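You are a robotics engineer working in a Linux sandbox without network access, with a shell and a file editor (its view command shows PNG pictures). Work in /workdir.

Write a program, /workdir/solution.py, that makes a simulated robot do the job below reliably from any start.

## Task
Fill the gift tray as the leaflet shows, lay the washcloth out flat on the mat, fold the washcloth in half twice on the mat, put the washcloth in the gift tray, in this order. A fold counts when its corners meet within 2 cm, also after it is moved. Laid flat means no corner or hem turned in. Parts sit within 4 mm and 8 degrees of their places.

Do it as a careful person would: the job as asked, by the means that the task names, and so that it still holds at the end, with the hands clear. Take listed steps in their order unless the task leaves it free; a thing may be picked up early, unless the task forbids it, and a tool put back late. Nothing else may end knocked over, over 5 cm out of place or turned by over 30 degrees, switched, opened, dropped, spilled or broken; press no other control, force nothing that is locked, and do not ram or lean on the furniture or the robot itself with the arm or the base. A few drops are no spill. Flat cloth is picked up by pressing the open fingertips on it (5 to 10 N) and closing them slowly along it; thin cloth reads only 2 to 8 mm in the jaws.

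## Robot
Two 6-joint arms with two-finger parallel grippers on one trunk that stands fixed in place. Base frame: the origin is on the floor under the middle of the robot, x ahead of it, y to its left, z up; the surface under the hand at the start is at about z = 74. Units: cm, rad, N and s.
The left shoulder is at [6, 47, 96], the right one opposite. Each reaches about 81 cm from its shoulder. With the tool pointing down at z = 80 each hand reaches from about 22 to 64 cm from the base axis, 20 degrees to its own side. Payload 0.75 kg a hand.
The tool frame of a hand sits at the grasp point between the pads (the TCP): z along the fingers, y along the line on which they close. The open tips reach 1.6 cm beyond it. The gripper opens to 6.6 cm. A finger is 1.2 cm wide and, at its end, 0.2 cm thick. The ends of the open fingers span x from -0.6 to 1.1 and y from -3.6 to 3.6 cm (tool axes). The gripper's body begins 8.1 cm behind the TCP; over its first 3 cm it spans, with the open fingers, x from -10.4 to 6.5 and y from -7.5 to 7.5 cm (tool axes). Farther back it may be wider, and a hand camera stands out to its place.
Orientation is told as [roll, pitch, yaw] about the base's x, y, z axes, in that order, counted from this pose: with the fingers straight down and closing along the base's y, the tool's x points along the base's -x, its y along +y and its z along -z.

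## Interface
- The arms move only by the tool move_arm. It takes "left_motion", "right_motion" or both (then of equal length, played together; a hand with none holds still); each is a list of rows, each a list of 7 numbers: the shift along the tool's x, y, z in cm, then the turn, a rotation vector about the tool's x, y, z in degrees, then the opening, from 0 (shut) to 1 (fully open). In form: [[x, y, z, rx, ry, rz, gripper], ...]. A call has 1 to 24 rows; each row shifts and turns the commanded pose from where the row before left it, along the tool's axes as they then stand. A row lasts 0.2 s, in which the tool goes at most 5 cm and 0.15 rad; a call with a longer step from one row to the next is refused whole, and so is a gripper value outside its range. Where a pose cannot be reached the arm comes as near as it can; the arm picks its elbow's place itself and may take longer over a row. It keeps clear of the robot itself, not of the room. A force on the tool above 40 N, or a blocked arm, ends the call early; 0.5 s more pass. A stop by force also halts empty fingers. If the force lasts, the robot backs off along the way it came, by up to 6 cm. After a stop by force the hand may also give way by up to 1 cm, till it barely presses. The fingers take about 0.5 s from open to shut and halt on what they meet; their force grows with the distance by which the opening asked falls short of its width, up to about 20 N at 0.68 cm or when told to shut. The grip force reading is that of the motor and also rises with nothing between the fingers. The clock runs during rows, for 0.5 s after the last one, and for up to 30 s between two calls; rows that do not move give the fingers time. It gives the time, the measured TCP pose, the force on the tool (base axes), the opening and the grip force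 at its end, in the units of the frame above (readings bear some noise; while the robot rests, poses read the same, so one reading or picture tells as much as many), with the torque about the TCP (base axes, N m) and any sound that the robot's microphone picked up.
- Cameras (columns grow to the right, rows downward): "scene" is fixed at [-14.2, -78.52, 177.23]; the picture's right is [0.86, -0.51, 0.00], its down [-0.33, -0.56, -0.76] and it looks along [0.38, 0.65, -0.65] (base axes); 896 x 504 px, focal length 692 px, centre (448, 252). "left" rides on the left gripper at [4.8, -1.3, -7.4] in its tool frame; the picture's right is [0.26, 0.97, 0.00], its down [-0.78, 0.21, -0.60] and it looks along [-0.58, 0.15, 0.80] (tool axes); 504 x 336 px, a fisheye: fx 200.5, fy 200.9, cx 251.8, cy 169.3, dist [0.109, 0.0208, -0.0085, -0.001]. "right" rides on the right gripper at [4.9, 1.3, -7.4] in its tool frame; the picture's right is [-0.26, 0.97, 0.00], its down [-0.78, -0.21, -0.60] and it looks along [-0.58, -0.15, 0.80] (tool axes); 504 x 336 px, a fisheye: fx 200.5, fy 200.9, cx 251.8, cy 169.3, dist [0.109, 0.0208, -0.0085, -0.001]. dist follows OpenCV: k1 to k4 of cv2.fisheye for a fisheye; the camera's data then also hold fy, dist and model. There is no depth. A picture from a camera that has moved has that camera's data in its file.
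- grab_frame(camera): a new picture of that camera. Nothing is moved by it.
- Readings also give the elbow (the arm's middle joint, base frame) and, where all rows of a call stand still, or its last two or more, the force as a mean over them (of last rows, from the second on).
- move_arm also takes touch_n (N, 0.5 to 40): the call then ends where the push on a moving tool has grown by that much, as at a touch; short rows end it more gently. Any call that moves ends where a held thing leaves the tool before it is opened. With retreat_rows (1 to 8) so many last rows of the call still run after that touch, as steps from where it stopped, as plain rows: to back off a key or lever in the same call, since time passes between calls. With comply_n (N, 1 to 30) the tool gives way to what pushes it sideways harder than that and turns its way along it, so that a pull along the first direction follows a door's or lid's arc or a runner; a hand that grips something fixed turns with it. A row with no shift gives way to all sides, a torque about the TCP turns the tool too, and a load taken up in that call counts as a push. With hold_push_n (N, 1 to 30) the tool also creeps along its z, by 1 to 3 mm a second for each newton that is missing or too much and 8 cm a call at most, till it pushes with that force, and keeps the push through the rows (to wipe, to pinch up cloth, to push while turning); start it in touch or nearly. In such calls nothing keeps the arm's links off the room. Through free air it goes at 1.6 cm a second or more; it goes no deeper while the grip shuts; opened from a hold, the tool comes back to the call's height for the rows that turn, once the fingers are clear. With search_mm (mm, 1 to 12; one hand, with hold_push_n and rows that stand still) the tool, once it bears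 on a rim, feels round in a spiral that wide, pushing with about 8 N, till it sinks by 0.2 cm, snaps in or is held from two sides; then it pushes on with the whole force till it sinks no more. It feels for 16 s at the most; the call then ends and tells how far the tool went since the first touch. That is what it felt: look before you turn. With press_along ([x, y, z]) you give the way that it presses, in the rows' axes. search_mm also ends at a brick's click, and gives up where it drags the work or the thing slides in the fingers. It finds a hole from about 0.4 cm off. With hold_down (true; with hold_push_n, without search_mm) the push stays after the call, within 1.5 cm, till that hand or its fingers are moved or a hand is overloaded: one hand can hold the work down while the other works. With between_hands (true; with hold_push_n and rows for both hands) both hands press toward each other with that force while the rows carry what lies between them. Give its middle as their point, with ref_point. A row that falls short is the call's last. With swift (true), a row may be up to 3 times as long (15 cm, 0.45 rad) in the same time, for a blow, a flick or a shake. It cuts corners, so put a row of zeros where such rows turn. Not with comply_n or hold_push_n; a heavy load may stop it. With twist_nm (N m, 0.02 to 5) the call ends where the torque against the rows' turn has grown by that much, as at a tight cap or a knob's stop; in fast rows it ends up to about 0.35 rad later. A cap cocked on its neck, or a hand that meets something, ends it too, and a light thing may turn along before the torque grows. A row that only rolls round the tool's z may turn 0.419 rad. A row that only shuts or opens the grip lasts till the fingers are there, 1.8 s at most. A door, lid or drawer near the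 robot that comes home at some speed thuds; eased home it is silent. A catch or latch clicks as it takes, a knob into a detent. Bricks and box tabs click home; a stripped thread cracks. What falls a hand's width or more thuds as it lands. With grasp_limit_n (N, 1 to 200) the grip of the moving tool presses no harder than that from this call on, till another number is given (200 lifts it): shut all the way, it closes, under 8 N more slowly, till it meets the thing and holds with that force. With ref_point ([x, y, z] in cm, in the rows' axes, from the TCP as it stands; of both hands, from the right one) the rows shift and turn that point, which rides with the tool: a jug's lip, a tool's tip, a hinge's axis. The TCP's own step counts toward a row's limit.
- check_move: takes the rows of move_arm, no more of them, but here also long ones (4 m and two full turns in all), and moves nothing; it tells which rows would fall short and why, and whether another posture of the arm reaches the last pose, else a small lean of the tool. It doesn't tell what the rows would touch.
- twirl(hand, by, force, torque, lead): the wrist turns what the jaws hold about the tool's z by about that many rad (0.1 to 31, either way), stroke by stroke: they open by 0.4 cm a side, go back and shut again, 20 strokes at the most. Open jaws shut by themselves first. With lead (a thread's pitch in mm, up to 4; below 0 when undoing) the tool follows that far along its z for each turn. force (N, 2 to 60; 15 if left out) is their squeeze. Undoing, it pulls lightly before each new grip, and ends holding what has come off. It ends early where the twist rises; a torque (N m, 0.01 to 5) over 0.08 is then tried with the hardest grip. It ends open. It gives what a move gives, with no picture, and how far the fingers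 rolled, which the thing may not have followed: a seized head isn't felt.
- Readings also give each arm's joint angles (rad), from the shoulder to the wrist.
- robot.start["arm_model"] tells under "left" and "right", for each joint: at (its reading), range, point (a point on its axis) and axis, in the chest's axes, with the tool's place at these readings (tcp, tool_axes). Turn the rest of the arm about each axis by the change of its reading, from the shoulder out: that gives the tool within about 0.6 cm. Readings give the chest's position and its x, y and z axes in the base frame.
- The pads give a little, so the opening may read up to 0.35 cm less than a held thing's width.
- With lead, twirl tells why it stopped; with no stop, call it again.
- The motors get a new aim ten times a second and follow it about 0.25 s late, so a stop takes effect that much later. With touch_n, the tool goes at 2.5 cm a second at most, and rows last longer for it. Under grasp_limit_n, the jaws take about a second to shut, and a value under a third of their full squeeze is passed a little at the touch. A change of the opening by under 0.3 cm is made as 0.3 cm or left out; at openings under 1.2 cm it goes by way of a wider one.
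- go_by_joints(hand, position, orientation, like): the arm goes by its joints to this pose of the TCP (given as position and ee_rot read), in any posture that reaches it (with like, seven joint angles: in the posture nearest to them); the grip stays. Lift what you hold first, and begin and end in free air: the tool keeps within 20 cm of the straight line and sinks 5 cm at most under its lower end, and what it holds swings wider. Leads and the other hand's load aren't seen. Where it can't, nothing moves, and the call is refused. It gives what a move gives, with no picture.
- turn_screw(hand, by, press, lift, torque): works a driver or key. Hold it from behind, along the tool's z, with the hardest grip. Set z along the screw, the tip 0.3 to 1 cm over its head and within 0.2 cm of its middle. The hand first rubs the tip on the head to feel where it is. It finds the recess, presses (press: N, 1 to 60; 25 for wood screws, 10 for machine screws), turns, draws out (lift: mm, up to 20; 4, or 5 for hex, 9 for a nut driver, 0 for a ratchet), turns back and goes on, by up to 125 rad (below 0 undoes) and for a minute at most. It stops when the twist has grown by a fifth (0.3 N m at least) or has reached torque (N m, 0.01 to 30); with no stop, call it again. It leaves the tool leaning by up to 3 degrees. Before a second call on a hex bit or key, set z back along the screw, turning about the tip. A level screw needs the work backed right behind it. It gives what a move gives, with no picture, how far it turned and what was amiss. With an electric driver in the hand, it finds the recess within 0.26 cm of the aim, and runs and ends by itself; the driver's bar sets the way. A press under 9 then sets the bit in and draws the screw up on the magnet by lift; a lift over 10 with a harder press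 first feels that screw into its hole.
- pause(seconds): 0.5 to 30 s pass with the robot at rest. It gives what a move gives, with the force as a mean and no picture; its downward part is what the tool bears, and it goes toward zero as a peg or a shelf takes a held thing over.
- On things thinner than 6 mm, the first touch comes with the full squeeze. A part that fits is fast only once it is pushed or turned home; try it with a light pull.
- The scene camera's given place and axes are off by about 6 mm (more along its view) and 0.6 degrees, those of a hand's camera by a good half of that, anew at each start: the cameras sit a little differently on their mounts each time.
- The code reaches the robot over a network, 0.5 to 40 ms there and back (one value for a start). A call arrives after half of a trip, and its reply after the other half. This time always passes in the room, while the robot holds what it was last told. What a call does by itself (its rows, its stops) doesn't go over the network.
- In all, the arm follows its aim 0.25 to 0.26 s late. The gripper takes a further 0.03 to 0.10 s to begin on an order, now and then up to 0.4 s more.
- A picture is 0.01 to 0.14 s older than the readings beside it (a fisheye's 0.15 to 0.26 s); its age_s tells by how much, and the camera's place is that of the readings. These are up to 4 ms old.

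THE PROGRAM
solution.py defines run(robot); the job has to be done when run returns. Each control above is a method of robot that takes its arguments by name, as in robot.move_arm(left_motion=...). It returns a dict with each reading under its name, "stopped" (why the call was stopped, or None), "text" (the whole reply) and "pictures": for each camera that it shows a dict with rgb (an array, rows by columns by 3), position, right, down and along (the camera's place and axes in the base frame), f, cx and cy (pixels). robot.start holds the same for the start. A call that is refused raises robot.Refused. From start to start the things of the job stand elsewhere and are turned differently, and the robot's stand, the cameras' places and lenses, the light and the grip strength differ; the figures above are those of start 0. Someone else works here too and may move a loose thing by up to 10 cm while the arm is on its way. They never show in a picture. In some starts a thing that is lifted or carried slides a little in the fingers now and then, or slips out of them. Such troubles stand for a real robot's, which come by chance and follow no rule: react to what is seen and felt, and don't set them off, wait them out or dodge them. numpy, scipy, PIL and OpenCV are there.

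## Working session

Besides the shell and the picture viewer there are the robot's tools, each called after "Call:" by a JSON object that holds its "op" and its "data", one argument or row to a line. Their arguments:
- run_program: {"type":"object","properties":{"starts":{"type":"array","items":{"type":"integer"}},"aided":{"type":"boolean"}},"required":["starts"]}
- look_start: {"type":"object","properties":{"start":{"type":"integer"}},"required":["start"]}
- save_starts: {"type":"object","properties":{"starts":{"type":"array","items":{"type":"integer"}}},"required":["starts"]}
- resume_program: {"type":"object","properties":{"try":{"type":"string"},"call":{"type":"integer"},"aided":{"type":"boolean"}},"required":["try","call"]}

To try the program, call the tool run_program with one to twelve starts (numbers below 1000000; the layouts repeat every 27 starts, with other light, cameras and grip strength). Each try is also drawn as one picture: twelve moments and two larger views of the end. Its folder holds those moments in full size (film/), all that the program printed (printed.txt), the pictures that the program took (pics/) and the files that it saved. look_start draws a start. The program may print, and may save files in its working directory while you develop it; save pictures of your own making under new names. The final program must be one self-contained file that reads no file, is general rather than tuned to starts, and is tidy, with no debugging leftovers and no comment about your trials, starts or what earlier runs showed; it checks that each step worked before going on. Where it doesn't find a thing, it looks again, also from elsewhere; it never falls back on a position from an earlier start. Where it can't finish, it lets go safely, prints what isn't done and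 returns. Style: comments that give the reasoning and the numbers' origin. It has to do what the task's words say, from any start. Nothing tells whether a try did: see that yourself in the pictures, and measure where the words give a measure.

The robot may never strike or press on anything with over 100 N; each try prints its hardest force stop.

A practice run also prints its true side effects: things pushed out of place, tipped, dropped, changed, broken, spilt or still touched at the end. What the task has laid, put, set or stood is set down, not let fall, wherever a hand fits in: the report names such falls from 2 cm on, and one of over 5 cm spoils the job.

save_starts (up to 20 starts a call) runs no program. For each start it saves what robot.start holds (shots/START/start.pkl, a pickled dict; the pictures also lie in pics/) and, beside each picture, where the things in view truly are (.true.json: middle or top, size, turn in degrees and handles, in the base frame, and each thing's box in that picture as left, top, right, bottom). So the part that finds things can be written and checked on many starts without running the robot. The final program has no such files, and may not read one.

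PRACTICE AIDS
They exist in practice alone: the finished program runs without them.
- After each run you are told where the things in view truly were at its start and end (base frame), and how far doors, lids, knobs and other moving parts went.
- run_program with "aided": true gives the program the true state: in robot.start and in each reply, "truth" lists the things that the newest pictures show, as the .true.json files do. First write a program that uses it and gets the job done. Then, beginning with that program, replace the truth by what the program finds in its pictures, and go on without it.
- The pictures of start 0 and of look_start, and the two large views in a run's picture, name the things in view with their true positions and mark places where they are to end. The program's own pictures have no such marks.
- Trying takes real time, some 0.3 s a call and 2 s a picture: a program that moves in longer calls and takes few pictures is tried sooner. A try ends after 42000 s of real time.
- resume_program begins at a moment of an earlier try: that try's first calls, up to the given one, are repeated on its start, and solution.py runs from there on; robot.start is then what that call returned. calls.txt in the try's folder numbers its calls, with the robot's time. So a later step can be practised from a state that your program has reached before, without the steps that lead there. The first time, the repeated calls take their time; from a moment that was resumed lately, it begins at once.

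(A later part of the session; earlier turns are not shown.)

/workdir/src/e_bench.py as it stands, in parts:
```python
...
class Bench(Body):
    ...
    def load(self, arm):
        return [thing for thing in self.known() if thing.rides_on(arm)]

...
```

```bash
cd /workdir; python3 dev/t_e12.py -c $(cd runs; ls -d 023*) | grep -v cpressed | cut -c1-150
```

```text
== 023_start244
151 t196 fold2    gap  1.8 (1.2 0.3 2.0) (-0.2 -0.9 2.9) (0.7 -1.2 1.0) (0.0 0.0 0.3) 
163 t211 cbefore  gap  1.8 (1.2 0.3 2.0) (-0.2 -0.9 2.9) (0.7 -1.2 1.0) (0.0 0.0 0.3) [-3.1 -3.9 10.2] w=6.56 kind=0
167 t218 cshut    gap  2.0 (1.2 0.1 3.2) (-0.4 -1.1 3.8) (0.2 -0.8 1.3) (0.3 -0.3 1.2) [-0.3 -1.4 0.0] w=0.83 kind=0 F=[-3, -7, 10]
168 t223 chang    gap  1.9 (-11.5 -11.9 25.6) (-13.1 -12.7 26.7) (-12.6 -13.4 24.1) (-12.5 -13.0 23.8) [-13.2 -14.2 23.3] w=0.77 kind=0
171 t229 claid    gap  1.7 (1.1 0.8 2.7) (-0.4 -0.1 3.7) (-0.0 -0.5 1.0) (0.1 -0.1 0.7) [-0.6 -1.3 0.1] w=0.77 kind=0
172 t230 copened  gap  2.2 (1.5 0.5 1.9) (0.1 0.2 2.7) (0.8 -1.6 0.9) (-0.2 -0.3 0.4) [-0.4 -1.5 0.3] w=6.59 kind=0
173 t232 cdone    gap  2.2 (1.5 0.5 1.9) (0.1 0.2 2.7) (0.8 -1.6 0.9) (-0.2 -0.3 0.4) [-0.1 -1.3 10.9] w=6.59 kind=0
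179 t238 cbefore  gap  2.2 (1.7 0.8 1.9) (0.3 0.5 2.7) (1.0 -1.3 0.9) (0.0 0.0 0.4) [-2.6 -1.3 11.4] w=5.6 kind=1
185 t247 cshut    gap  2.5 (1.9 0.6 2.8) (0.6 -0.6 5.0) (2.0 -1.2 2.1) (-0.1 -0.9 1.8) [-2.0 -2.0 0.8] w=1.02 kind=1 F=[3, 0, 4]
186 t250 chang    gap  2.2 (0.9 -9.3 18.6) (-0.8 -10.8 20.1) (1.3 -10.7 17.6) (-0.7 -10.7 16.8) [-2.1 -11.7 15.3] w=0.99 kind=1
188 t255 claid    gap  2.5 (1.6 1.0 3.7) (0.4 -0.2 5.9) (1.7 -0.6 2.7) (-0.4 -0.5 2.6) [-2.3 -1.6 1.7] w=0.99 kind=1
189 t256 copened  gap  2.2 (1.5 0.6 0.5) (0.1 0.7 1.9) (1.0 -1.1 0.7) (-0.4 -0.6 0.5) [-2.2 -1.1 1.3] w=6.56 kind=1
190 t258 cdone    gap  2.3 (1.2 1.0 0.4) (-0.2 1.0 1.8) (0.7 -0.7 0.6) (-0.7 -0.3 0.5) [-1.9 0.7 12.4] w=6.59 kind=1
205 t276 cbefore  gap  2.3 (1.9 1.3 0.4) (0.5 1.3 1.8) (1.4 -0.4 0.6) (0.0 0.0 0.5) [-5.3 -0.8 11.4] w=5.6 kind=2
211 t284 cshut    gap  1.9 (1.6 2.2 1.0) (0.0 1.8 5.1) (1.6 0.8 0.8) (0.8 1.2 0.6) [-5.3 -1.9 1.0] w=0.8 kind=2 F=[3, 3, 6]
212 t287 chang    gap 12.5 (-1.3 -5.8 19.0) (-1.3 -9.2 21.1) (-1.2 -5.9 16.4) (-7.4 1.8 1.4) [-5.8 -11.2 15.2] w=0.67 kind=2
214 t291 claid    gap  5.9 (1.2 3.7 1.9) (0.1 2.5 6.1) (2.0 1.2 1.0) (-3.6 2.8 0.5) [-5.4 -0.7 1.7] w=0.67 kind=2
215 t292 copened  gap  5.9 (1.6 3.4 0.5) (-0.4 3.3 0.9) (1.9 0.8 0.3) (-3.6 2.9 0.2) [-5.5 -0.8 1.5] w=6.53 kind=2
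216 t295 cdone    gap  5.9 (1.2 3.8 0.5) (-0.7 3.8 0.9) (1.5 1.3 0.3) (-3.9 3.4 0.3) [-5.5 1.0 12.4] w=6.59 kind=2
    219 UNFOLD
303 t423 fold2    gap  3.2 (3.2 -0.3 0.3) (2.9 -0.7 1.7) (1.1 -1.9 0.6) (0.0 0.0 0.3) 
311 t432 cbefore  gap  3.2 (3.2 -0.3 0.3) (2.9 -0.7 1.7) (1.1 -1.9 0.6) (0.0 0.0 0.3) [0.7 -2.3 11.9] w=6.59 kind=3
317 t439 cshut    gap  2.1 (0.6 -2.4 0.8) (1.3 -1.9 2.2) (0.6 -2.2 1.6) (0.8 -0.3 1.2) [0.4 -2.6 0.9] w=0.9 kind=3 F=[2, -1, 6]
318 t443 chang    gap  2.1 (-9.8 -13.1 19.8) (-9.4 -12.7 21.3) (-9.8 -12.9 20.7) (-9.8 -11.0 20.4) [-10.0 -13.1 19.8] w=0.86 kind=3
320 t449 claid    gap  2.1 (1.3 -2.1 1.6) (2.0 -1.6 3.2) (1.4 -1.8 2.5) (1.3 -0.0 1.9) [1.2 -2.2 1.6] w=0.86 kind=3
321 t450 copened  gap  2.2 (2.9 -0.5 0.3) (3.9 0.4 2.2) (2.7 -0.7 1.3) (1.8 1.3 0.3) [1.2 -2.1 1.5] w=6.59 kind=3
322 t452 cdone    gap  2.8 (2.9 -0.5 0.3) (4.5 0.7 1.2) (2.8 -0.7 1.1) (1.8 1.4 0.3) [2.1 -0.8 12.3] w=6.59 kind=3
328 t457 cbefore  gap  2.8 (1.1 -1.8 0.3) (2.7 -0.7 1.2) (1.0 -2.0 1.1) (0.0 0.0 0.3) [1.0 -1.8 11.0] w=6.59 kind=0
332 t464 cshut    gap  2.5 (1.4 0.3 1.4) (2.6 -1.0 2.5) (0.6 -2.1 1.1) (0.9 -1.4 0.7) [0.6 -2.3 0.3] w=1.06 kind=0 F=[2, 1, 14]
333 t468 chang    gap  2.6 (-9.8 -11.9 22.6) (-9.3 -12.6 23.7) (-11.4 -13.9 23.1) (-11.4 -13.4 22.5) [-11.7 -14.2 22.4] w=1.02 kind=0
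335 t473 claid    gap  2.9 (2.3 0.6 1.6) (2.7 -0.7 2.7) (0.9 -1.8 1.3) (1.1 -1.1 0.9) [0.9 -2.0 0.5] w=1.02 kind=0
336 t475 copened  gap  3.3 (3.3 -0.3 0.6) (3.2 -0.5 1.5) (0.8 -2.0 0.7) (-0.0 -0.6 0.3) [0.9 -1.9 0.5] w=6.59 kind=0
337 t477 cdone    gap  3.4 (3.3 -0.3 0.7) (3.4 -0.5 1.7) (0.9 -2.0 0.8) (-0.0 -0.6 0.3) [0.7 -1.8 11.2] w=6.59 kind=0
350 t488 cbefore  gap  3.4 (3.3 0.3 0.7) (3.4 0.1 1.7) (0.9 -1.4 0.8) (0.0 0.0 0.3) [-0.5 -1.9 12.1] w=5.6 kind=1
356 t496 cshut    gap  4.0 (3.2 0.2 3.3) (3.8 -1.0 4.0) (0.9 -1.2 2.0) (-0.1 -1.9 0.7) [-0.8 -2.5 0.6] w=1.22 kind=1 F=[3, 1, 12]
357 t500 chang    gap  4.3 (3.8 -11.5 19.1) (4.2 -12.9 19.4) (1.1 -11.8 17.5) (0.0 -12.0 16.2) [-0.6 -12.5 15.9] w=1.09 kind=1
359 t504 claid    gap  4.3 (3.8 0.8 3.7) (4.4 -0.3 4.6) (1.2 -0.6 3.0) (0.2 -1.3 1.7) [-0.4 -1.8 1.6] w=1.12 kind=1
360 t505 copened  gap  4.3 (3.1 2.1 0.4) (3.5 1.8 1.3) (0.8 0.6 1.3) (-0.7 1.1 0.6) [-0.4 -1.7 1.4] w=6.59 kind=1
361 t508 cdone    gap  4.6 (3.1 2.1 0.3) (3.3 1.8 0.8) (0.4 0.8 0.8) (-1.2 2.4 1.1) [-0.5 0.0 12.6] w=6.59 kind=1
== 023_start245
162 t232 fold2    gap  3.0 (3.0 -0.4 0.3) (2.5 -1.1 1.4) (1.1 -2.0 0.4) (0.0 0.0 0.3) 
174 t247 cbefore  gap  3.0 (3.0 -0.4 0.3) (2.5 -1.1 1.4) (1.1 -2.0 0.4) (0.0 0.0 0.3) [-1.1 -2.1 11.8] w=5.58 kind=1
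180 t255 cshut    gap  3.6 (3.4 -0.7 3.0) (2.4 -1.9 4.1) (1.3 -2.1 1.7) (0.2 -2.3 0.5) [-0.7 -2.7 0.7] w=1.12 kind=1 F=[1, 1, 9]
181 t258 chang    gap  2.6 (1.9 -10.7 18.3) (0.7 -12.0 18.8) (0.3 -11.8 16.1) (-0.4 -11.9 14.7) [-1.3 -12.3 14.6] w=0.98 kind=1
183 t262 claid    gap  3.6 (2.9 -0.4 4.0) (2.0 -1.7 5.1) (0.8 -1.8 2.7) (-0.3 -2.0 1.5) [-1.2 -2.4 1.7] w=0.98 kind=1
184 t263 copened  gap  3.3 (2.4 0.8 0.6) (1.8 0.5 2.9) (0.8 -0.7 1.2) (-0.4 -0.9 0.3) [-1.2 -2.3 1.5] w=6.52 kind=1
185 t266 cdone    gap  3.3 (2.4 0.8 0.6) (1.8 0.5 2.9) (0.8 -0.7 1.2) (-0.4 -0.9 0.3) [-1.3 -0.6 11.8] w=6.56 kind=1
191 t269 cbefore  gap  3.3 (2.8 1.6 0.6) (2.2 1.4 2.9) (1.2 0.2 1.2) (0.0 0.0 0.3) [-4.5 -0.5 11.8] w=5.56 kind=2
197 t277 cshut    gap  3.0 (3.1 2.5 2.7) (2.0 2.1 4.1) (0.9 1.6 1.7) (0.2 2.9 2.1) [-4.3 -1.6 0.9] w=1.08 kind=2 F=[2, 0, 12]
198 t280 chang    gap  2.3 (1.5 -6.6 19.2) (0.7 -8.5 20.3) (-0.4 -7.9 18.4) (-0.1 -7.4 17.6) [-4.8 -10.9 15.5] w=1.0 kind=2
200 t285 claid    gap  5.2 (2.9 2.7 2.9) (2.0 2.0 4.5) (0.6 2.0 2.7) (-1.0 -0.7 1.0) [-4.6 -1.1 2.0] w=1.0 kind=2
201 t286 copened  gap  4.8 (2.9 3.6 0.3) (0.9 2.7 1.9) (0.7 3.3 0.3) (-1.1 0.9 0.5) [-4.6 -1.5 2.4] w=6.5 kind=2
202 t288 cdone    gap  4.9 (3.2 4.6 0.3) (1.3 4.0 2.0) (0.9 4.5 0.4) (-1.2 2.4 0.5) [-4.5 0.6 13.1] w=6.6 kind=2
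    209 UNFOLD
314 t455 fold2    gap  3.0 (3.0 -0.1 0.9) (2.2 -1.1 2.1) (0.9 -1.2 0.8) (0.0 0.0 0.3) 
325 t467 cbefore  gap  3.0 (3.0 -0.1 0.9) (2.2 -1.1 2.1) (0.9 -1.2 0.8) (0.0 0.0 0.3) [1.3 -1.7 11.0] w=6.6 kind=0
329 t477 cshut    gap  2.3 (2.9 -0.7 1.0) (1.5 -1.4 3.0) (1.1 -2.1 1.1) (1.3 -1.8 0.2) [1.3 -1.9 -0.1] w=0.64 kind=0 F=[-3, 3, 9]
330 t481 chang    gap  4.0 (-9.5 -13.3 22.6) (-12.3 -16.2 28.5) (-11.1 -14.5 23.6) (-11.1 -14.4 22.8) [-11.3 -14.5 22.5] w=0.6 kind=0
332 t486 claid    gap  4.7 (2.9 -0.6 1.3) (-0.7 -3.6 4.9) (1.1 -1.9 1.5) (1.4 -1.6 0.6) [1.3 -1.7 0.3] w=0.6 kind=0
333 t488 copened  gap  2.6 (3.1 -0.6 1.4) (1.2 -1.2 3.7) (0.9 -1.9 1.1) (1.0 -1.8 0.3) [1.4 -1.6 0.2] w=6.6 kind=0
334 t489 cdone    gap  2.6 (3.1 -0.6 1.4) (1.2 -1.2 3.7) (0.9 -1.9 1.1) (1.0 -1.8 0.3) [1.3 -1.5 10.9] w=6.6 kind=0
340 t494 cbefore  gap  2.6 (2.1 1.2 1.4) (0.2 0.6 3.7) (-0.1 -0.1 1.1) (0.0 0.0 0.3) [-1.8 -0.9 11.9] w=5.6 kind=1
    345 STOP stopped in row 2 (left hand): the held thing left the tool; the c
    345 LOST a hand was stopped on its way
== 023_start247
    89 LOST the left hand missed the cloth
185 t252 fold2    gap  3.6 (2.6 -1.4 2.2) (3.5 -0.7 1.7) (1.1 -0.9 0.9) (0.0 0.0 0.3) 
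196 t264 cbefore  gap  3.6 (2.6 -1.4 2.2) (3.5 -0.7 1.7) (1.1 -0.9 0.9) (0.0 0.0 0.3) [-4.1 -2.2 11.9] w=5.58 kind=2
    201 STOP stopped in row 4 (right hand): the held thing left the tool; the 
    201 LOST a hand was stopped on its way
    244 LOST the left hand missed the cloth
359 t502 fold2    gap  2.7 (1.1 1.2 1.4) (-0.6 -0.9 3.2) (-1.5 1.6 0.8) (0.0 0.0 0.6) 
370 t515 cbefore  gap  2.7 (1.1 1.2 1.4) (-0.6 -0.9 3.2) (-1.5 1.6 0.8) (0.0 0.0 0.6) [-3.1 -0.3 11.8] w=5.56 kind=1
376 t522 cshut    gap  2.4 (0.1 0.5 4.5) (-1.1 -0.7 3.6) (-2.3 0.1 2.6) (-0.8 0.1 2.7) [-3.3 -1.5 0.9] w=0.92 kind=1 F=[3, 0, 12]
377 t525 chang    gap  2.7 (0.8 -10.5 19.2) (-0.6 -11.1 18.1) (-1.9 -10.0 17.6) (-0.4 -10.0 17.6) [-3.0 -10.9 15.5] w=0.86 kind=1
379 t530 claid    gap  2.7 (0.7 1.0 5.3) (-0.7 -0.1 4.7) (-2.0 0.7 3.7) (-0.5 0.9 3.6) [-2.9 -0.8 1.9] w=0.86 kind=1
380 t531 copened  gap  2.8 (0.7 3.4 2.0) (-0.0 1.3 2.9) (-2.0 3.2 2.1) (-0.8 2.5 1.0) [-2.9 -0.6 1.5] w=6.61 kind=1
381 t533 cdone    gap  3.3 (0.6 3.5 1.6) (-0.1 1.4 2.8) (-2.4 3.7 1.6) (-0.8 2.5 0.9) [-2.9 1.1 12.5] w=6.61 kind=1
387 t537 cbefore  gap  3.3 (1.4 1.0 1.6) (0.7 -1.1 2.8) (-1.6 1.2 1.6) (0.0 0.0 0.9) [-6.2 -0.9 12.0] w=5.6 kind=2
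393 t544 cshut    gap  3.0 (1.1 1.4 3.0) (-0.1 0.2 3.7) (-1.9 1.4 2.7) (0.3 0.6 1.5) [-6.5 -2.1 1.2] w=0.83 kind=2 F=[1, -1, 14]
394 t548 chang    gap 13.0 (0.6 -6.9 16.5) (0.6 -10.1 17.5) (-3.8 2.1 3.1) (-1.5 -5.8 14.6) [-6.2 -11.3 15.5] w=0.67 kind=2
396 t553 claid    gap  8.9 (1.3 2.0 2.3) (0.2 1.2 3.6) (-7.4 4.1 0.8) (0.8 1.2 0.3) [-6.1 -1.3 1.9] w=0.67 kind=2
397 t554 copened  gap  9.1 (1.5 2.4 1.2) (-0.5 1.6 2.3) (-7.3 4.6 0.5) (0.9 1.2 0.3) [-6.1 -1.1 1.6] w=6.59 kind=2
398 t556 cdone    gap  9.0 (1.5 2.4 1.1) (-0.1 1.8 2.2) (-7.2 4.8 0.5) (1.0 1.2 0.3) [-6.0 0.6 12.6] w=6.61 kind=2
== 023_start253
148 t193 fold2    gap  3.1 (3.1 0.1 1.1) (2.6 -1.4 2.4) (1.1 -0.9 0.8) (0.0 0.0 0.3) 
159 t208 cbefore  gap  3.1 (3.1 0.1 1.1) (2.6 -1.4 2.4) (1.1 -0.9 0.8) (0.0 0.0 0.3) [0.6 -2.2 12.1] w=6.6 kind=3
165 t216 cshut    gap  2.5 (0.2 -2.1 0.8) (1.9 -1.8 5.4) (-0.1 -1.7 1.3) (-0.2 -0.5 1.2) [0.1 -2.4 0.9] w=0.88 kind=3 F=[2, -2, 4]
166 t220 chang    gap  2.6 (-10.2 -12.9 20.1) (-8.8 -12.9 24.7) (-10.5 -12.5 20.6) (-10.8 -11.3 20.6) [-10.3 -13.2 20.1] w=0.84 kind=3
168 t225 claid    gap  2.7 (0.8 -2.0 1.7) (2.5 -1.7 6.2) (0.5 -1.5 2.2) (0.2 -0.2 2.0) [0.7 -2.2 1.7] w=0.84 kind=3
169 t226 copened  gap  3.2 (2.6 -0.3 0.4) (4.2 0.3 3.7) (2.0 0.0 0.9) (1.0 0.7 0.3) [0.8 -2.2 1.6] w=6.6 kind=3
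170 t228 cdone    gap  3.4 (4.1 1.5 0.3) (4.4 0.7 1.9) (2.3 0.3 0.3) (1.0 0.7 0.3) [1.9 -1.2 13.0] w=6.6 kind=3
176 t234 cbefore  gap  3.4 (3.1 0.8 0.3) (3.4 0.0 1.9) (1.3 -0.4 0.3) (0.0 0.0 0.3) [1.7 -0.9 11.1] w=6.6 kind=0
180 t240 cshut    gap  2.8 (3.7 0.1 1.9) (3.2 -0.5 2.2) (1.8 -0.8 0.5) (1.3 -1.4 0.3) [1.6 -1.4 0.3] w=0.86 kind=0 F=[0, 2, 10]
181 t245 chang    gap  3.3 (-8.4 -11.6 23.0) (-8.8 -12.2 23.5) (-10.6 -12.8 22.5) (-11.2 -13.4 22.6) [-10.8 -13.5 22.5] w=0.82 kind=0
183 t250 claid    gap  3.0 (3.5 0.4 2.3) (2.9 -0.2 2.6) (1.6 -0.5 0.9) (1.0 -1.2 0.7) [1.3 -1.2 0.7] w=0.82 kind=0
184 t251 copened  gap  3.9 (3.6 1.2 1.5) (3.4 0.4 2.2) (1.2 -0.5 1.0) (0.3 -0.8 0.7) [1.6 -0.9 0.3] w=6.6 kind=0
185 t253 cdone    gap  3.9 (3.6 1.2 1.5) (3.4 0.4 2.2) (1.2 -0.5 1.0) (0.3 -0.8 0.7) [1.6 -1.2 11.4] w=6.6 kind=0
    194 UNFOLD
276 t390 fold2    gap  1.6 (0.6 -1.0 3.0) (1.6 -0.2 2.5) (0.6 -1.0 0.7) (0.0 0.0 0.3) 
287 t403 cbefore  gap  1.6 (0.6 -1.0 3.0) (1.6 -0.2 2.5) (0.6 -1.0 0.7) (0.0 0.0 0.3) [-6.0 -2.1 11.8] w=5.56 kind=2
293 t410 cshut    gap  2.6 (-0.1 -0.4 3.9) (0.9 0.7 3.0) (-0.5 0.1 0.7) (-1.7 1.0 0.3) [-6.3 -2.8 0.8] w=1.24 kind=2 F=[2, 0, 12]
294 t414 chang    gap  5.8 (0.9 -13.3 18.3) (2.0 -10.7 17.0) (-0.2 -9.8 14.3) (-3.0 -8.9 13.0) [-5.9 -12.7 15.2] w=1.06 kind=2
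296 t419 claid    gap  4.4 (0.6 -0.8 4.9) (1.8 0.3 3.1) (-0.4 0.3 0.5) (-2.4 1.6 0.3) [-5.9 -2.4 1.6] w=1.04 kind=2
297 t420 copened  gap  3.0 (0.7 0.8 2.6) (2.1 0.5 2.3) (0.9 0.4 0.6) (-0.5 2.0 0.3) [-5.8 -2.2 1.5] w=6.6 kind=2
298 t422 cdone    gap  2.9 (0.7 0.8 2.6) (2.1 0.5 2.3) (0.9 0.4 0.6) (-0.4 2.0 0.3) [-5.7 -0.7 12.3] w=6.6 kind=2
305 t430 cbefore  gap  2.9 (1.1 -1.2 2.6) (2.5 -1.5 2.3) (1.3 -1.6 0.6) (0.0 0.0 0.3) [0.1 -1.9 11.6] w=6.6 kind=3
311 t438 cshut    gap  1.9 (1.1 -3.3 4.9) (1.5 -3.4 3.4) (1.0 -3.9 0.9) (-0.2 -2.4 0.5) [0.3 -3.4 0.9] w=0.86 kind=3 F=[0, -6, 12]
312 t442 chang    gap  2.4 (-10.2 -14.2 24.1) (-9.8 -13.8 22.7) (-10.3 -13.7 20.1) (-11.5 -12.2 20.1) [-10.9 -13.3 20.2] w=0.8 kind=3
314 t447 claid    gap  1.8 (0.8 -2.0 5.6) (1.2 -2.1 4.0) (0.7 -2.6 1.5) (-0.4 -1.2 1.1) [0.0 -2.2 1.5] w=0.8 kind=3
315 t448 copened  gap  2.8 (1.7 -1.2 2.7) (2.8 -1.3 1.2) (1.2 -1.5 0.3) (0.2 -0.4 0.3) [-0.2 -2.0 1.1] w=6.56 kind=3
316 t450 cdone    gap  2.9 (1.8 -1.0 2.6) (3.0 -1.3 1.1) (1.3 -1.4 0.3) (0.3 -0.3 0.3) [0.9 -0.7 11.5] w=6.6 kind=3
330 t464 cbefore  gap  2.9 (1.5 -0.7 2.6) (2.7 -1.0 1.1) (1.0 -1.1 0.3) (0.0 0.0 0.3) [1.0 -1.8 11.0] w=6.6 kind=0
334 t471 cshut    gap  2.1 (1.0 -0.7 2.6) (2.1 -0.6 1.1) (0.4 -1.8 0.3) (0.2 -1.6 0.3) [0.3 -1.8 -0.1] w=0.68 kind=0 F=[-1, 1, 9]
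335 t475 chang    gap  2.3 (-10.4 -12.8 24.5) (-9.9 -13.1 22.8) (-11.7 -14.5 22.9) (-11.8 -14.3 22.9) [-11.8 -14.6 22.6] w=0.68 kind=0
337 t480 claid    gap  2.1 (1.3 -0.6 3.1) (2.4 -0.4 1.6) (0.7 -1.7 0.7) (0.6 -1.5 0.7) [0.7 -1.6 0.4] w=0.68 kind=0
338 t482 copened  gap  2.8 (1.2 0.0 2.4) (2.7 -0.8 1.2) (0.6 -1.7 0.4) (-0.1 -1.1 0.5) [0.8 -1.5 0.1] w=6.6 kind=0
339 t484 cdone    gap  2.8 (1.2 0.0 2.4) (2.7 -0.8 1.2) (0.6 -1.7 0.4) (-0.1 -1.1 0.5) [0.9 -1.7 10.9] w=6.6 kind=0
== 023_start254
    61 LOST the cloth's tip is out of reach
174 t244 fold2    gap  4.3 (3.9 1.7 0.3) (2.8 1.1 1.9) (1.8 1.7 0.6) (0.0 0.0 0.2) 
    181 UNFOLD
285 t418 fold2    gap  2.5 (2.5 -0.3 0.3) (1.9 -0.9 2.1) (0.8 -1.0 0.8) (0.0 0.0 0.3) 
297 t434 cbefore  gap  2.5 (2.5 -0.3 0.3) (1.9 -0.9 2.1) (0.8 -1.0 0.8) (0.0 0.0 0.3) [0.1 -2.3 11.6] w=6.56 kind=3
303 t442 cshut    gap  1.6 (0.4 -3.3 1.1) (1.1 -2.5 5.6) (-0.1 -2.7 1.2) (0.0 -1.7 1.1) [0.2 -3.6 0.9] w=0.88 kind=3 F=[1, -6, 11]
304 t446 chang    gap  2.2 (-10.8 -13.0 20.5) (-10.5 -13.5 25.1) (-11.4 -12.5 20.8) (-11.5 -11.5 21.0) [-11.1 -13.2 20.2] w=0.8 kind=3
306 t451 claid    gap  1.7 (0.4 -2.3 1.9) (1.1 -1.5 6.4) (-0.1 -1.7 2.1) (-0.2 -0.7 2.0) [0.2 -2.6 1.8] w=0.84 kind=3
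307 t453 copened  gap  1.8 (2.4 -0.6 0.7) (2.9 0.3 3.9) (2.0 0.0 0.9) (1.6 1.0 0.4) [0.2 -2.4 1.3] w=6.52 kind=3
308 t455 cdone    gap  2.4 (3.9 0.5 0.1) (3.3 0.6 2.2) (2.3 0.0 0.3) (1.6 1.0 0.3) [1.0 -1.1 11.5] w=6.56 kind=3
314 t460 cbefore  gap  2.4 (2.3 -0.5 0.1) (1.7 -0.4 2.2) (0.7 -1.0 0.3) (0.0 0.0 0.3) [-1.3 -3.5 10.4] w=6.56 kind=0
318 t467 cshut    gap  1.5 (3.3 -0.3 0.6) (2.6 -0.9 3.5) (2.1 -1.2 0.4) (2.1 -0.8 0.4) [1.4 -1.9 0.6] w=0.92 kind=0 F=[0, -1, 9]
319 t471 chang    gap  1.7 (-10.3 -13.1 22.5) (-10.9 -12.9 25.6) (-11.7 -14.0 22.8) (-11.6 -13.6 22.6) [-12.4 -14.6 23.1] w=0.88 kind=0
322 t477 claid    gap  1.6 (2.5 -0.9 0.2) (2.1 -1.0 3.3) (1.2 -1.8 0.4) (1.2 -1.5 0.2) [0.6 -2.5 0.7] w=0.88 kind=0
323 t479 copened  gap  2.2 (2.5 -0.8 0.1) (2.0 -0.1 1.9) (1.5 -2.2 0.4) (0.9 -1.8 0.3) [0.8 -2.4 0.4] w=6.56 kind=0
324 t481 cdone    gap  2.2 (2.6 -0.8 0.1) (2.0 -0.1 1.9) (1.5 -2.2 0.5) (0.9 -1.8 0.3) [0.7 -1.9 10.5] w=6.6 kind=0
339 t498 cbefore  gap  2.2 (1.7 1.0 0.1) (1.1 1.7 1.9) (0.6 -0.4 0.5) (0.0 0.0 0.3) [-2.7 -0.3 11.5] w=5.6 kind=1
345 t506 cshut    gap  4.3 (3.4 0.1 3.1) (1.9 0.5 4.5) (1.2 -1.2 1.6) (-0.6 -1.5 0.6) [-1.6 -1.9 1.3] w=1.2 kind=1 F=[2, 0, 8]
346 t509 chang    gap  3.4 (2.0 -10.0 18.2) (0.1 -9.6 19.5) (0.2 -10.5 16.1) (-1.3 -10.7 14.8) [-2.5 -11.1 15.1] w=1.12 kind=1
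348 t514 claid    gap  4.3 (3.2 0.5 3.1) (1.7 1.2 5.0) (0.9 -0.4 1.9) (-0.9 -0.7 1.1) [-1.9 -1.0 1.7] w=1.12 kind=1
349 t515 copened  gap  2.5 (2.4 3.2 1.7) (1.3 3.6 3.4) (0.8 2.0 1.8) (0.1 2.1 0.5) [-1.9 -0.7 1.6] w=6.56 kind=1
350 t517 cdone    gap  2.5 (2.4 3.2 1.7) (1.3 3.6 3.4) (0.8 2.0 1.8) (0.1 2.1 0.5) [-1.8 0.9 12.3] w=6.56 kind=1
== 023_start256
189 t270 fold2    gap  4.1 (3.9 -1.0 0.7) (2.7 -1.7 2.0) (0.6 -1.0 0.8) (0.0 0.0 0.5) 
    196 UNFOLD
320 t465 fold2    gap  3.6 (2.7 -1.8 2.1) (3.5 -1.0 1.7) (1.1 -1.1 0.8) (0.0 0.0 0.3) 
== 023_start258
162 t232 fold2    gap  3.1 (3.1 -0.4 0.7) (1.7 -1.0 1.8) (0.8 0.1 0.7) (0.0 0.0 0.3) 
173 t245 cbefore  gap  3.1 (3.1 -0.4 0.7) (1.7 -1.0 1.8) (0.8 0.1 0.7) (0.0 0.0 0.3) [-4.3 -2.2 11.8] w=5.59 kind=2
179 t253 cshut    gap  4.5 (2.0 0.7 2.1) (0.1 -0.2 3.4) (-1.4 0.5 0.3) (-2.5 0.2 0.3) [-4.7 -3.1 0.8] w=1.03 kind=2 F=[3, 0, 12]
180 t256 chang    gap  5.8 (3.0 -10.4 17.7) (1.6 -13.0 18.3) (-0.7 -9.2 15.8) (-2.7 -9.2 15.7) [-4.3 -12.6 15.1] w=0.91 kind=2
182 t261 claid    gap  5.4 (2.7 0.9 2.6) (0.9 0.0 4.0) (-0.9 1.2 1.2) (-2.7 0.8 0.3) [-4.3 -2.2 1.6] w=0.91 kind=2
183 t262 copened  gap  3.4 (2.9 0.9 0.3) (1.3 0.9 1.6) (0.6 1.9 0.5) (-0.4 1.9 0.3) [-4.3 -2.1 1.4] w=6.57 kind=2
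184 t264 cdone    gap  3.5 (3.1 0.9 0.5) (1.4 0.9 1.7) (0.7 1.9 0.6) (-0.3 1.9 0.3) [-4.3 -0.4 11.9] w=6.57 kind=2
190 t269 cbefore  gap  3.5 (3.4 -1.0 0.5) (1.7 -1.0 1.7) (1.0 0.0 0.6) (0.0 0.0 0.3) [1.2 -2.2 11.8] w=6.57 kind=3
196 t276 cshut    gap  4.0 (1.4 -2.8 1.3) (2.0 -1.8 4.0) (0.0 -1.1 1.2) (1.2 1.2 0.3) [0.7 -2.7 0.9] w=0.72 kind=3 F=[2, -1, 3]
197 t280 chang    gap 11.6 (-9.1 -13.5 20.6) (-8.7 -12.8 23.5) (-10.5 -11.8 20.5) (-4.6 -2.7 0.3) [-9.8 -13.3 20.2] w=0.68 kind=3
199 t285 claid    gap  7.9 (1.8 -2.5 2.0) (2.4 -1.5 4.8) (0.3 -0.9 1.8) (-4.0 2.8 0.3) [1.1 -2.4 1.6] w=0.68 kind=3
200 t286 copened  gap  8.4 (3.7 -0.7 0.6) (2.6 0.8 2.1) (1.3 1.2 0.3) (-4.0 2.7 0.3) [1.2 -2.3 1.4] w=6.54 kind=3
201 t288 cdone    gap  8.0 (3.8 0.9 0.3) (2.4 1.0 1.3) (1.2 1.4 0.3) (-4.0 2.7 0.3) [2.1 -1.0 12.6] w=6.54 kind=3
    207 UNFOLD
    212 LOST unfold missed
306 t441 fold2    gap  2.6 (2.6 -0.2 1.7) (0.4 0.0 3.4) (0.0 -0.4 0.9) (0.0 0.0 0.3) 
317 t454 cbefore  gap  2.6 (2.6 -0.2 1.7) (0.4 0.0 3.4) (0.0 -0.4 0.9) (0.0 0.0 0.3) [-1.2 -2.3 11.7] w=5.59 kind=1
    322 STOP stopped in row 2 (left hand): the held thing left the tool; the c
    322 LOST a hand was stopped on its way
== 023_start262
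192 t269 fold2    gap  2.6 (2.5 -0.2 0.9) (1.1 -0.2 1.7) (0.5 -1.8 0.7) (0.0 0.0 0.3) 
204 t284 cbefore  gap  2.6 (2.5 -0.2 0.9) (1.1 -0.2 1.7) (0.5 -1.8 0.7) (0.0 0.0 0.3) [0.4 -2.1 11.9] w=6.6 kind=3
    209 STOP stopped in row 2 (right hand): the held thing left the tool; the 
    209 LOST a hand was stopped on its way
    228 LOST the right hand missed the cloth
344 t490 fold2    gap  3.2 (2.4 -2.1 1.9) (2.1 -0.7 1.7) (2.1 -2.3 0.6) (0.0 0.0 0.3) 
356 t506 cbefore  gap  3.2 (2.4 -2.1 1.9) (2.1 -0.7 1.7) (2.1 -2.3 0.6) (0.0 0.0 0.3) [-5.2 -2.4 11.7] w=5.56 kind=2
362 t515 cshut    gap  4.2 (2.4 -0.8 3.0) (2.1 0.1 3.1) (2.3 -1.0 1.3) (-1.5 0.8 0.3) [-5.1 -3.1 0.8] w=1.22 kind=2 F=[0, -2, 15]
363 t518 chang    gap  7.9 (2.6 -14.5 18.2) (2.3 -13.6 18.7) (2.4 -12.4 16.6) (-2.5 -8.4 15.5) [-5.3 -12.8 15.5] w=0.99 kind=2
365 t522 claid    gap  4.9 (2.3 -1.1 3.2) (2.1 -0.3 3.2) (2.1 -1.1 1.5) (-2.2 1.1 0.3) [-5.4 -2.8 1.6] w=1.01 kind=2
366 t524 copened  gap  4.0 (2.5 -0.9 1.7) (2.3 0.2 1.5) (2.1 -1.1 0.4) (-0.8 1.4 0.3) [-5.5 -3.1 1.6] w=6.5 kind=2
367 t526 cdone    gap  3.8 (2.6 -0.9 1.7) (2.4 0.1 1.6) (2.3 -1.1 0.4) (-0.3 1.5 0.3) [-5.2 -1.1 11.9] w=6.6 kind=2
== 023_start269
170 t238 fold2    gap  2.6 (2.5 -0.6 0.9) (0.9 -1.3 2.5) (0.4 0.2 0.9) (0.0 0.0 0.3) 
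181 t250 cbefore  gap  2.6 (2.5 -0.6 0.9) (0.9 -1.3 2.5) (0.4 0.2 0.9) (0.0 0.0 0.3) [0.9 -1.7 11.0] w=6.58 kind=0
185 t257 cshut    gap  1.1 (1.4 -0.5 1.0) (0.5 -1.1 2.7) (0.6 -0.7 0.7) (0.5 -1.2 0.2) [-0.1 -1.5 0.3] w=0.68 kind=0 F=[-3, 0, 9]
186 t261 chang    gap  1.3 (-10.3 -13.1 21.6) (-10.5 -13.2 23.6) (-11.1 -13.4 21.7) (-11.3 -13.9 21.4) [-11.8 -14.2 21.8] w=0.61 kind=0
188 t266 claid    gap 16.7 (2.3 -0.4 1.2) (1.3 -1.1 2.8) (1.5 -0.7 0.9) (-14.3 -2.0 0.4) [0.8 -1.5 0.4] w=0.54 kind=0
189 t268 copened  gap 17.3 (2.9 -0.6 0.3) (1.9 -1.2 2.3) (1.4 -0.7 0.4) (-14.3 -2.0 0.3) [1.0 -1.3 0.0] w=6.6 kind=0
190 t270 cdone    gap 17.4 (3.0 -0.6 0.3) (1.9 -1.2 2.3) (1.4 -0.7 0.4) (-14.3 -2.0 0.3) [1.0 -1.3 11.0] w=6.6 kind=0
    193 UNFOLD
270 t392 fold2    gap  3.3 (3.3 -0.5 0.3) (2.2 -1.8 2.6) (0.6 0.2 0.8) (0.0 0.0 0.3) 
281 t407 cbefore  gap  3.3 (3.3 -0.5 0.3) (2.2 -1.8 2.6) (0.6 0.2 0.8) (0.0 0.0 0.3) [1.3 -2.3 11.9] w=6.58 kind=3
287 t414 cshut    gap  2.5 (1.1 -2.6 1.1) (1.8 -1.9 4.7) (0.1 -0.3 1.9) (0.6 -0.4 1.4) [0.3 -2.4 0.9] w=0.78 kind=3 F=[2, -1, 4]
288 t418 chang    gap  2.5 (-9.4 -13.2 20.5) (-8.8 -12.8 24.2) (-10.4 -10.9 21.5) (-9.9 -11.0 20.9) [-10.1 -12.9 20.3] w=0.77 kind=3
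290 t423 claid    gap  2.6 (1.6 -2.4 1.7) (2.3 -1.6 5.3) (0.5 -0.0 2.4) (0.8 -0.1 1.8) [0.8 -2.2 1.5] w=0.75 kind=3
291 t424 copened  gap  2.7 (3.1 -0.7 0.5) (3.5 -0.5 3.7) (1.6 1.4 1.1) (1.5 1.4 0.3) [0.6 -2.2 1.5] w=6.54 kind=3
292 t426 cdone    gap  3.0 (4.4 0.7 0.3) (3.7 -0.2 2.6) (1.6 1.5 0.9) (1.5 1.5 0.3) [1.6 -1.0 12.5] w=6.6 kind=3
298 t432 cbefore  gap  3.0 (2.9 -0.7 0.3) (2.2 -1.6 2.6) (0.1 -0.0 0.9) (0.0 0.0 0.3) [1.1 -1.8 10.8] w=6.6 kind=0
302 t438 cshut    gap  2.2 (2.2 -0.2 0.9) (0.5 -1.6 4.6) (1.0 -1.2 0.4) (0.8 -1.5 0.1) [0.4 -1.9 0.3] w=0.68 kind=0 F=[-3, 2, 8]
303 t442 chang    gap  2.9 (-9.8 -12.9 22.5) (-10.2 -13.8 27.1) (-11.0 -13.8 22.6) (-11.8 -14.9 21.7) [-11.6 -14.5 22.9] w=0.65 kind=0
305 t448 claid    gap  2.6 (2.9 -0.5 1.1) (0.9 -2.2 5.0) (1.7 -1.5 0.5) (1.1 -1.6 0.1) [1.0 -2.1 0.6] w=0.63 kind=0
306 t449 copened  gap  2.4 (3.4 -0.7 1.2) (1.7 -1.6 3.5) (1.4 -1.2 0.9) (1.3 -1.8 0.4) [0.9 -2.1 0.6] w=6.6 kind=0
307 t451 cdone    gap  2.4 (3.4 -0.7 1.2) (1.7 -1.6 3.5) (1.4 -1.2 0.9) (1.3 -1.8 0.4) [0.9 -1.9 11.5] w=6.6 kind=0
320 t464 cbefore  gap  2.4 (2.1 1.1 1.2) (0.4 0.2 3.5) (0.1 0.6 0.9) (0.0 0.0 0.4) [-1.9 -1.0 11.9] w=5.59 kind=1
326 t471 cshut    gap  2.7 (1.5 1.0 3.6) (-0.1 -1.2 4.6) (-0.5 -0.3 1.6) (0.2 -0.7 0.3) [-2.3 -2.0 1.0] w=1.24 kind=1 F=[2, 4, 16]
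327 t474 chang    gap  2.4 (2.0 -10.3 18.7) (0.2 -12.0 18.5) (0.0 -10.4 16.1) (0.6 -10.2 15.4) [-1.9 -11.5 14.9] w=1.0 kind=1
329 t478 claid    gap  2.4 (1.9 1.1 4.9) (0.2 -0.6 5.3) (0.0 0.0 2.4) (0.6 -0.3 1.6) [-1.9 -1.4 1.8] w=1.0 kind=1
330 t481 copened  gap  2.6 (1.8 2.3 0.5) (0.3 1.2 2.7) (-0.5 1.7 1.0) (-0.5 1.0 0.6) [-1.9 -1.5 1.8] w=6.58 kind=1
331 t483 cdone    gap  2.6 (1.8 2.3 0.3) (0.3 1.3 2.5) (-0.5 1.7 0.7) (-0.4 1.0 0.4) [-2.1 0.5 12.6] w=6.58 kind=1
```

```bash
cd /workdir; cat dev/t_zoom.py; python3 - <<'EOF'
import pickle,glob
for f in sorted(glob.glob('/workdir/runs/023*/log.pkl')):
    log=pickle.load(open(f,'rb')); print(f.split('/')[3],[(k['name'][:5],k['n']) for n,k,r in log if n=='note' and k['tag']=='state' and k['name'] in('closeup','fold1','fold2')])
EOF
```

```text
exec(open('/workdir/dev/rd.py').read())
# usage: t_zoom.py half cols run:n[:corner] ...  zoom on the own corners in the hand picture of call n
half=float(sys.argv[1]); cols=int(sys.argv[2]); ims=[]; lab=[]; cache={}
for a in sys.argv[3:]:
    run,ns,*c=a.split(':')
    log=rd(run); N_=[k['n'] for n,k,r in log if n=='note' and k['tag']=='view']
    V,G=views(log,only=[max(m for m in N_ if m<=int(n)) for n in ns.split(',')]),calG(log)
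    for n in ns.split(','):
        v=[v for v in V if v.n<=int(n)][-1]; C=apply(G,v.truth['washcloth']['own_corners']); P=C[int(c[0])] if c else C.mean(0)
        z=unit(P-v.eye); x=unit(np.cross(z,UP)) if z[2]>-0.97 else v.camera[:3,0]; y=np.cross(z,x); N=400
        g=np.linspace(-half,half,N); X,Y=np.meshgrid(g,g); uv=v.project(P+X[...,None]*x+Y[...,None]*y).astype(np.float32)
        im=cv2.remap(bgr(v),uv[...,0],uv[...,1],cv2.INTER_CUBIC)
        for k,p in enumerate(C):
            d=p-v.eye; q=d*((P-v.eye)@z)/(d@z)+v.eye-P; cv2.circle(im,(int((q@x/half+1)*N/2),int((q@y/half+1)*N/2)),2,[(255,0,0),(0,160,0),(0,0,0),(255,255,0)][np.argsort(np.argsort(C[:,2]))[k]],-1)
        ims.append(im); lab.append(f'{run[-3:]} {v.n} d{norm(P-v.eye):.0f} el{np.degrees(np.arcsin(-z[2])):.0f}')
W=np.zeros((400*((len(ims)+cols-1)//cols),400*cols,3),np.uint8)
for k,(im,l) in enumerate(zip(ims,lab)):
    cv2.putText(im,l,(4,16),0,0.55,(0,255,255),1); W[k//cols*400:k//cols*400+400,k%cols*400:k%cols*400+400]=im
cv2.imwrite('/workdir/dev/v.png',W)
023_start244 [('fold1', 131), ('fold2', 151), ('close', 155), ('close', 158), ('close', 197), ('close', 200), ('fold1', 283), ('fold2', 303), ('close', 307), ('close', 343), ('close', 346)]
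023_start245 [('fold1', 142), ('fold2', 162), ('close', 166), ('close', 169), ('close', 209), ('fold1', 294), ('fold2', 314), ('close', 318), ('close', 321)]
023_start247 [('fold1', 165), ('fold2', 185), ('close', 189), ('close', 192), ('fold1', 339), ('fold2', 359), ('close', 363), ('close', 366), ('close', 404), ('close', 407)]
023_start253 [('fold1', 128), ('fold2', 148), ('close', 152), ('close', 155), ('close', 191), ('close', 194), ('fold1', 256), ('fold2', 276), ('close', 280), ('close', 283), ('close', 323), ('close', 326)]
023_start254 [('fold1', 154), ('fold2', 174), ('close', 178), ('close', 181), ('fold1', 265), ('fold2', 285), ('close', 289), ('close', 292), ('close', 331), ('close', 334)]
023_start256 [('fold1', 169), ('fold2', 189), ('close', 193), ('close', 196), ('fold1', 300), ('fold2', 320), ('close', 324), ('close', 327)]
023_start258 [('fold1', 142), ('fold2', 162), ('close', 166), ('close', 169), ('close', 207), ('fold1', 286), ('fold2', 306), ('close', 310), ('close', 313)]
023_start262 [('fold1', 172), ('fold2', 192), ('close', 196), ('close', 199), ('fold1', 324), ('fold2', 344), ('close', 348), ('close', 351)]
023_start269 [('fold1', 150), ('fold2', 170), ('close', 174), ('close', 177), ('fold1', 250), ('fold2', 270), ('close', 274), ('close', 277), ('close', 313), ('close', 316)]
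```

```bash
cd /workdir; python3 dev/t_zoom.py 6 4 023_start244:155,158,197,200 023_start253:152,155,280,283 023_start269:174,177,274,277
```

```text
(no output)
```

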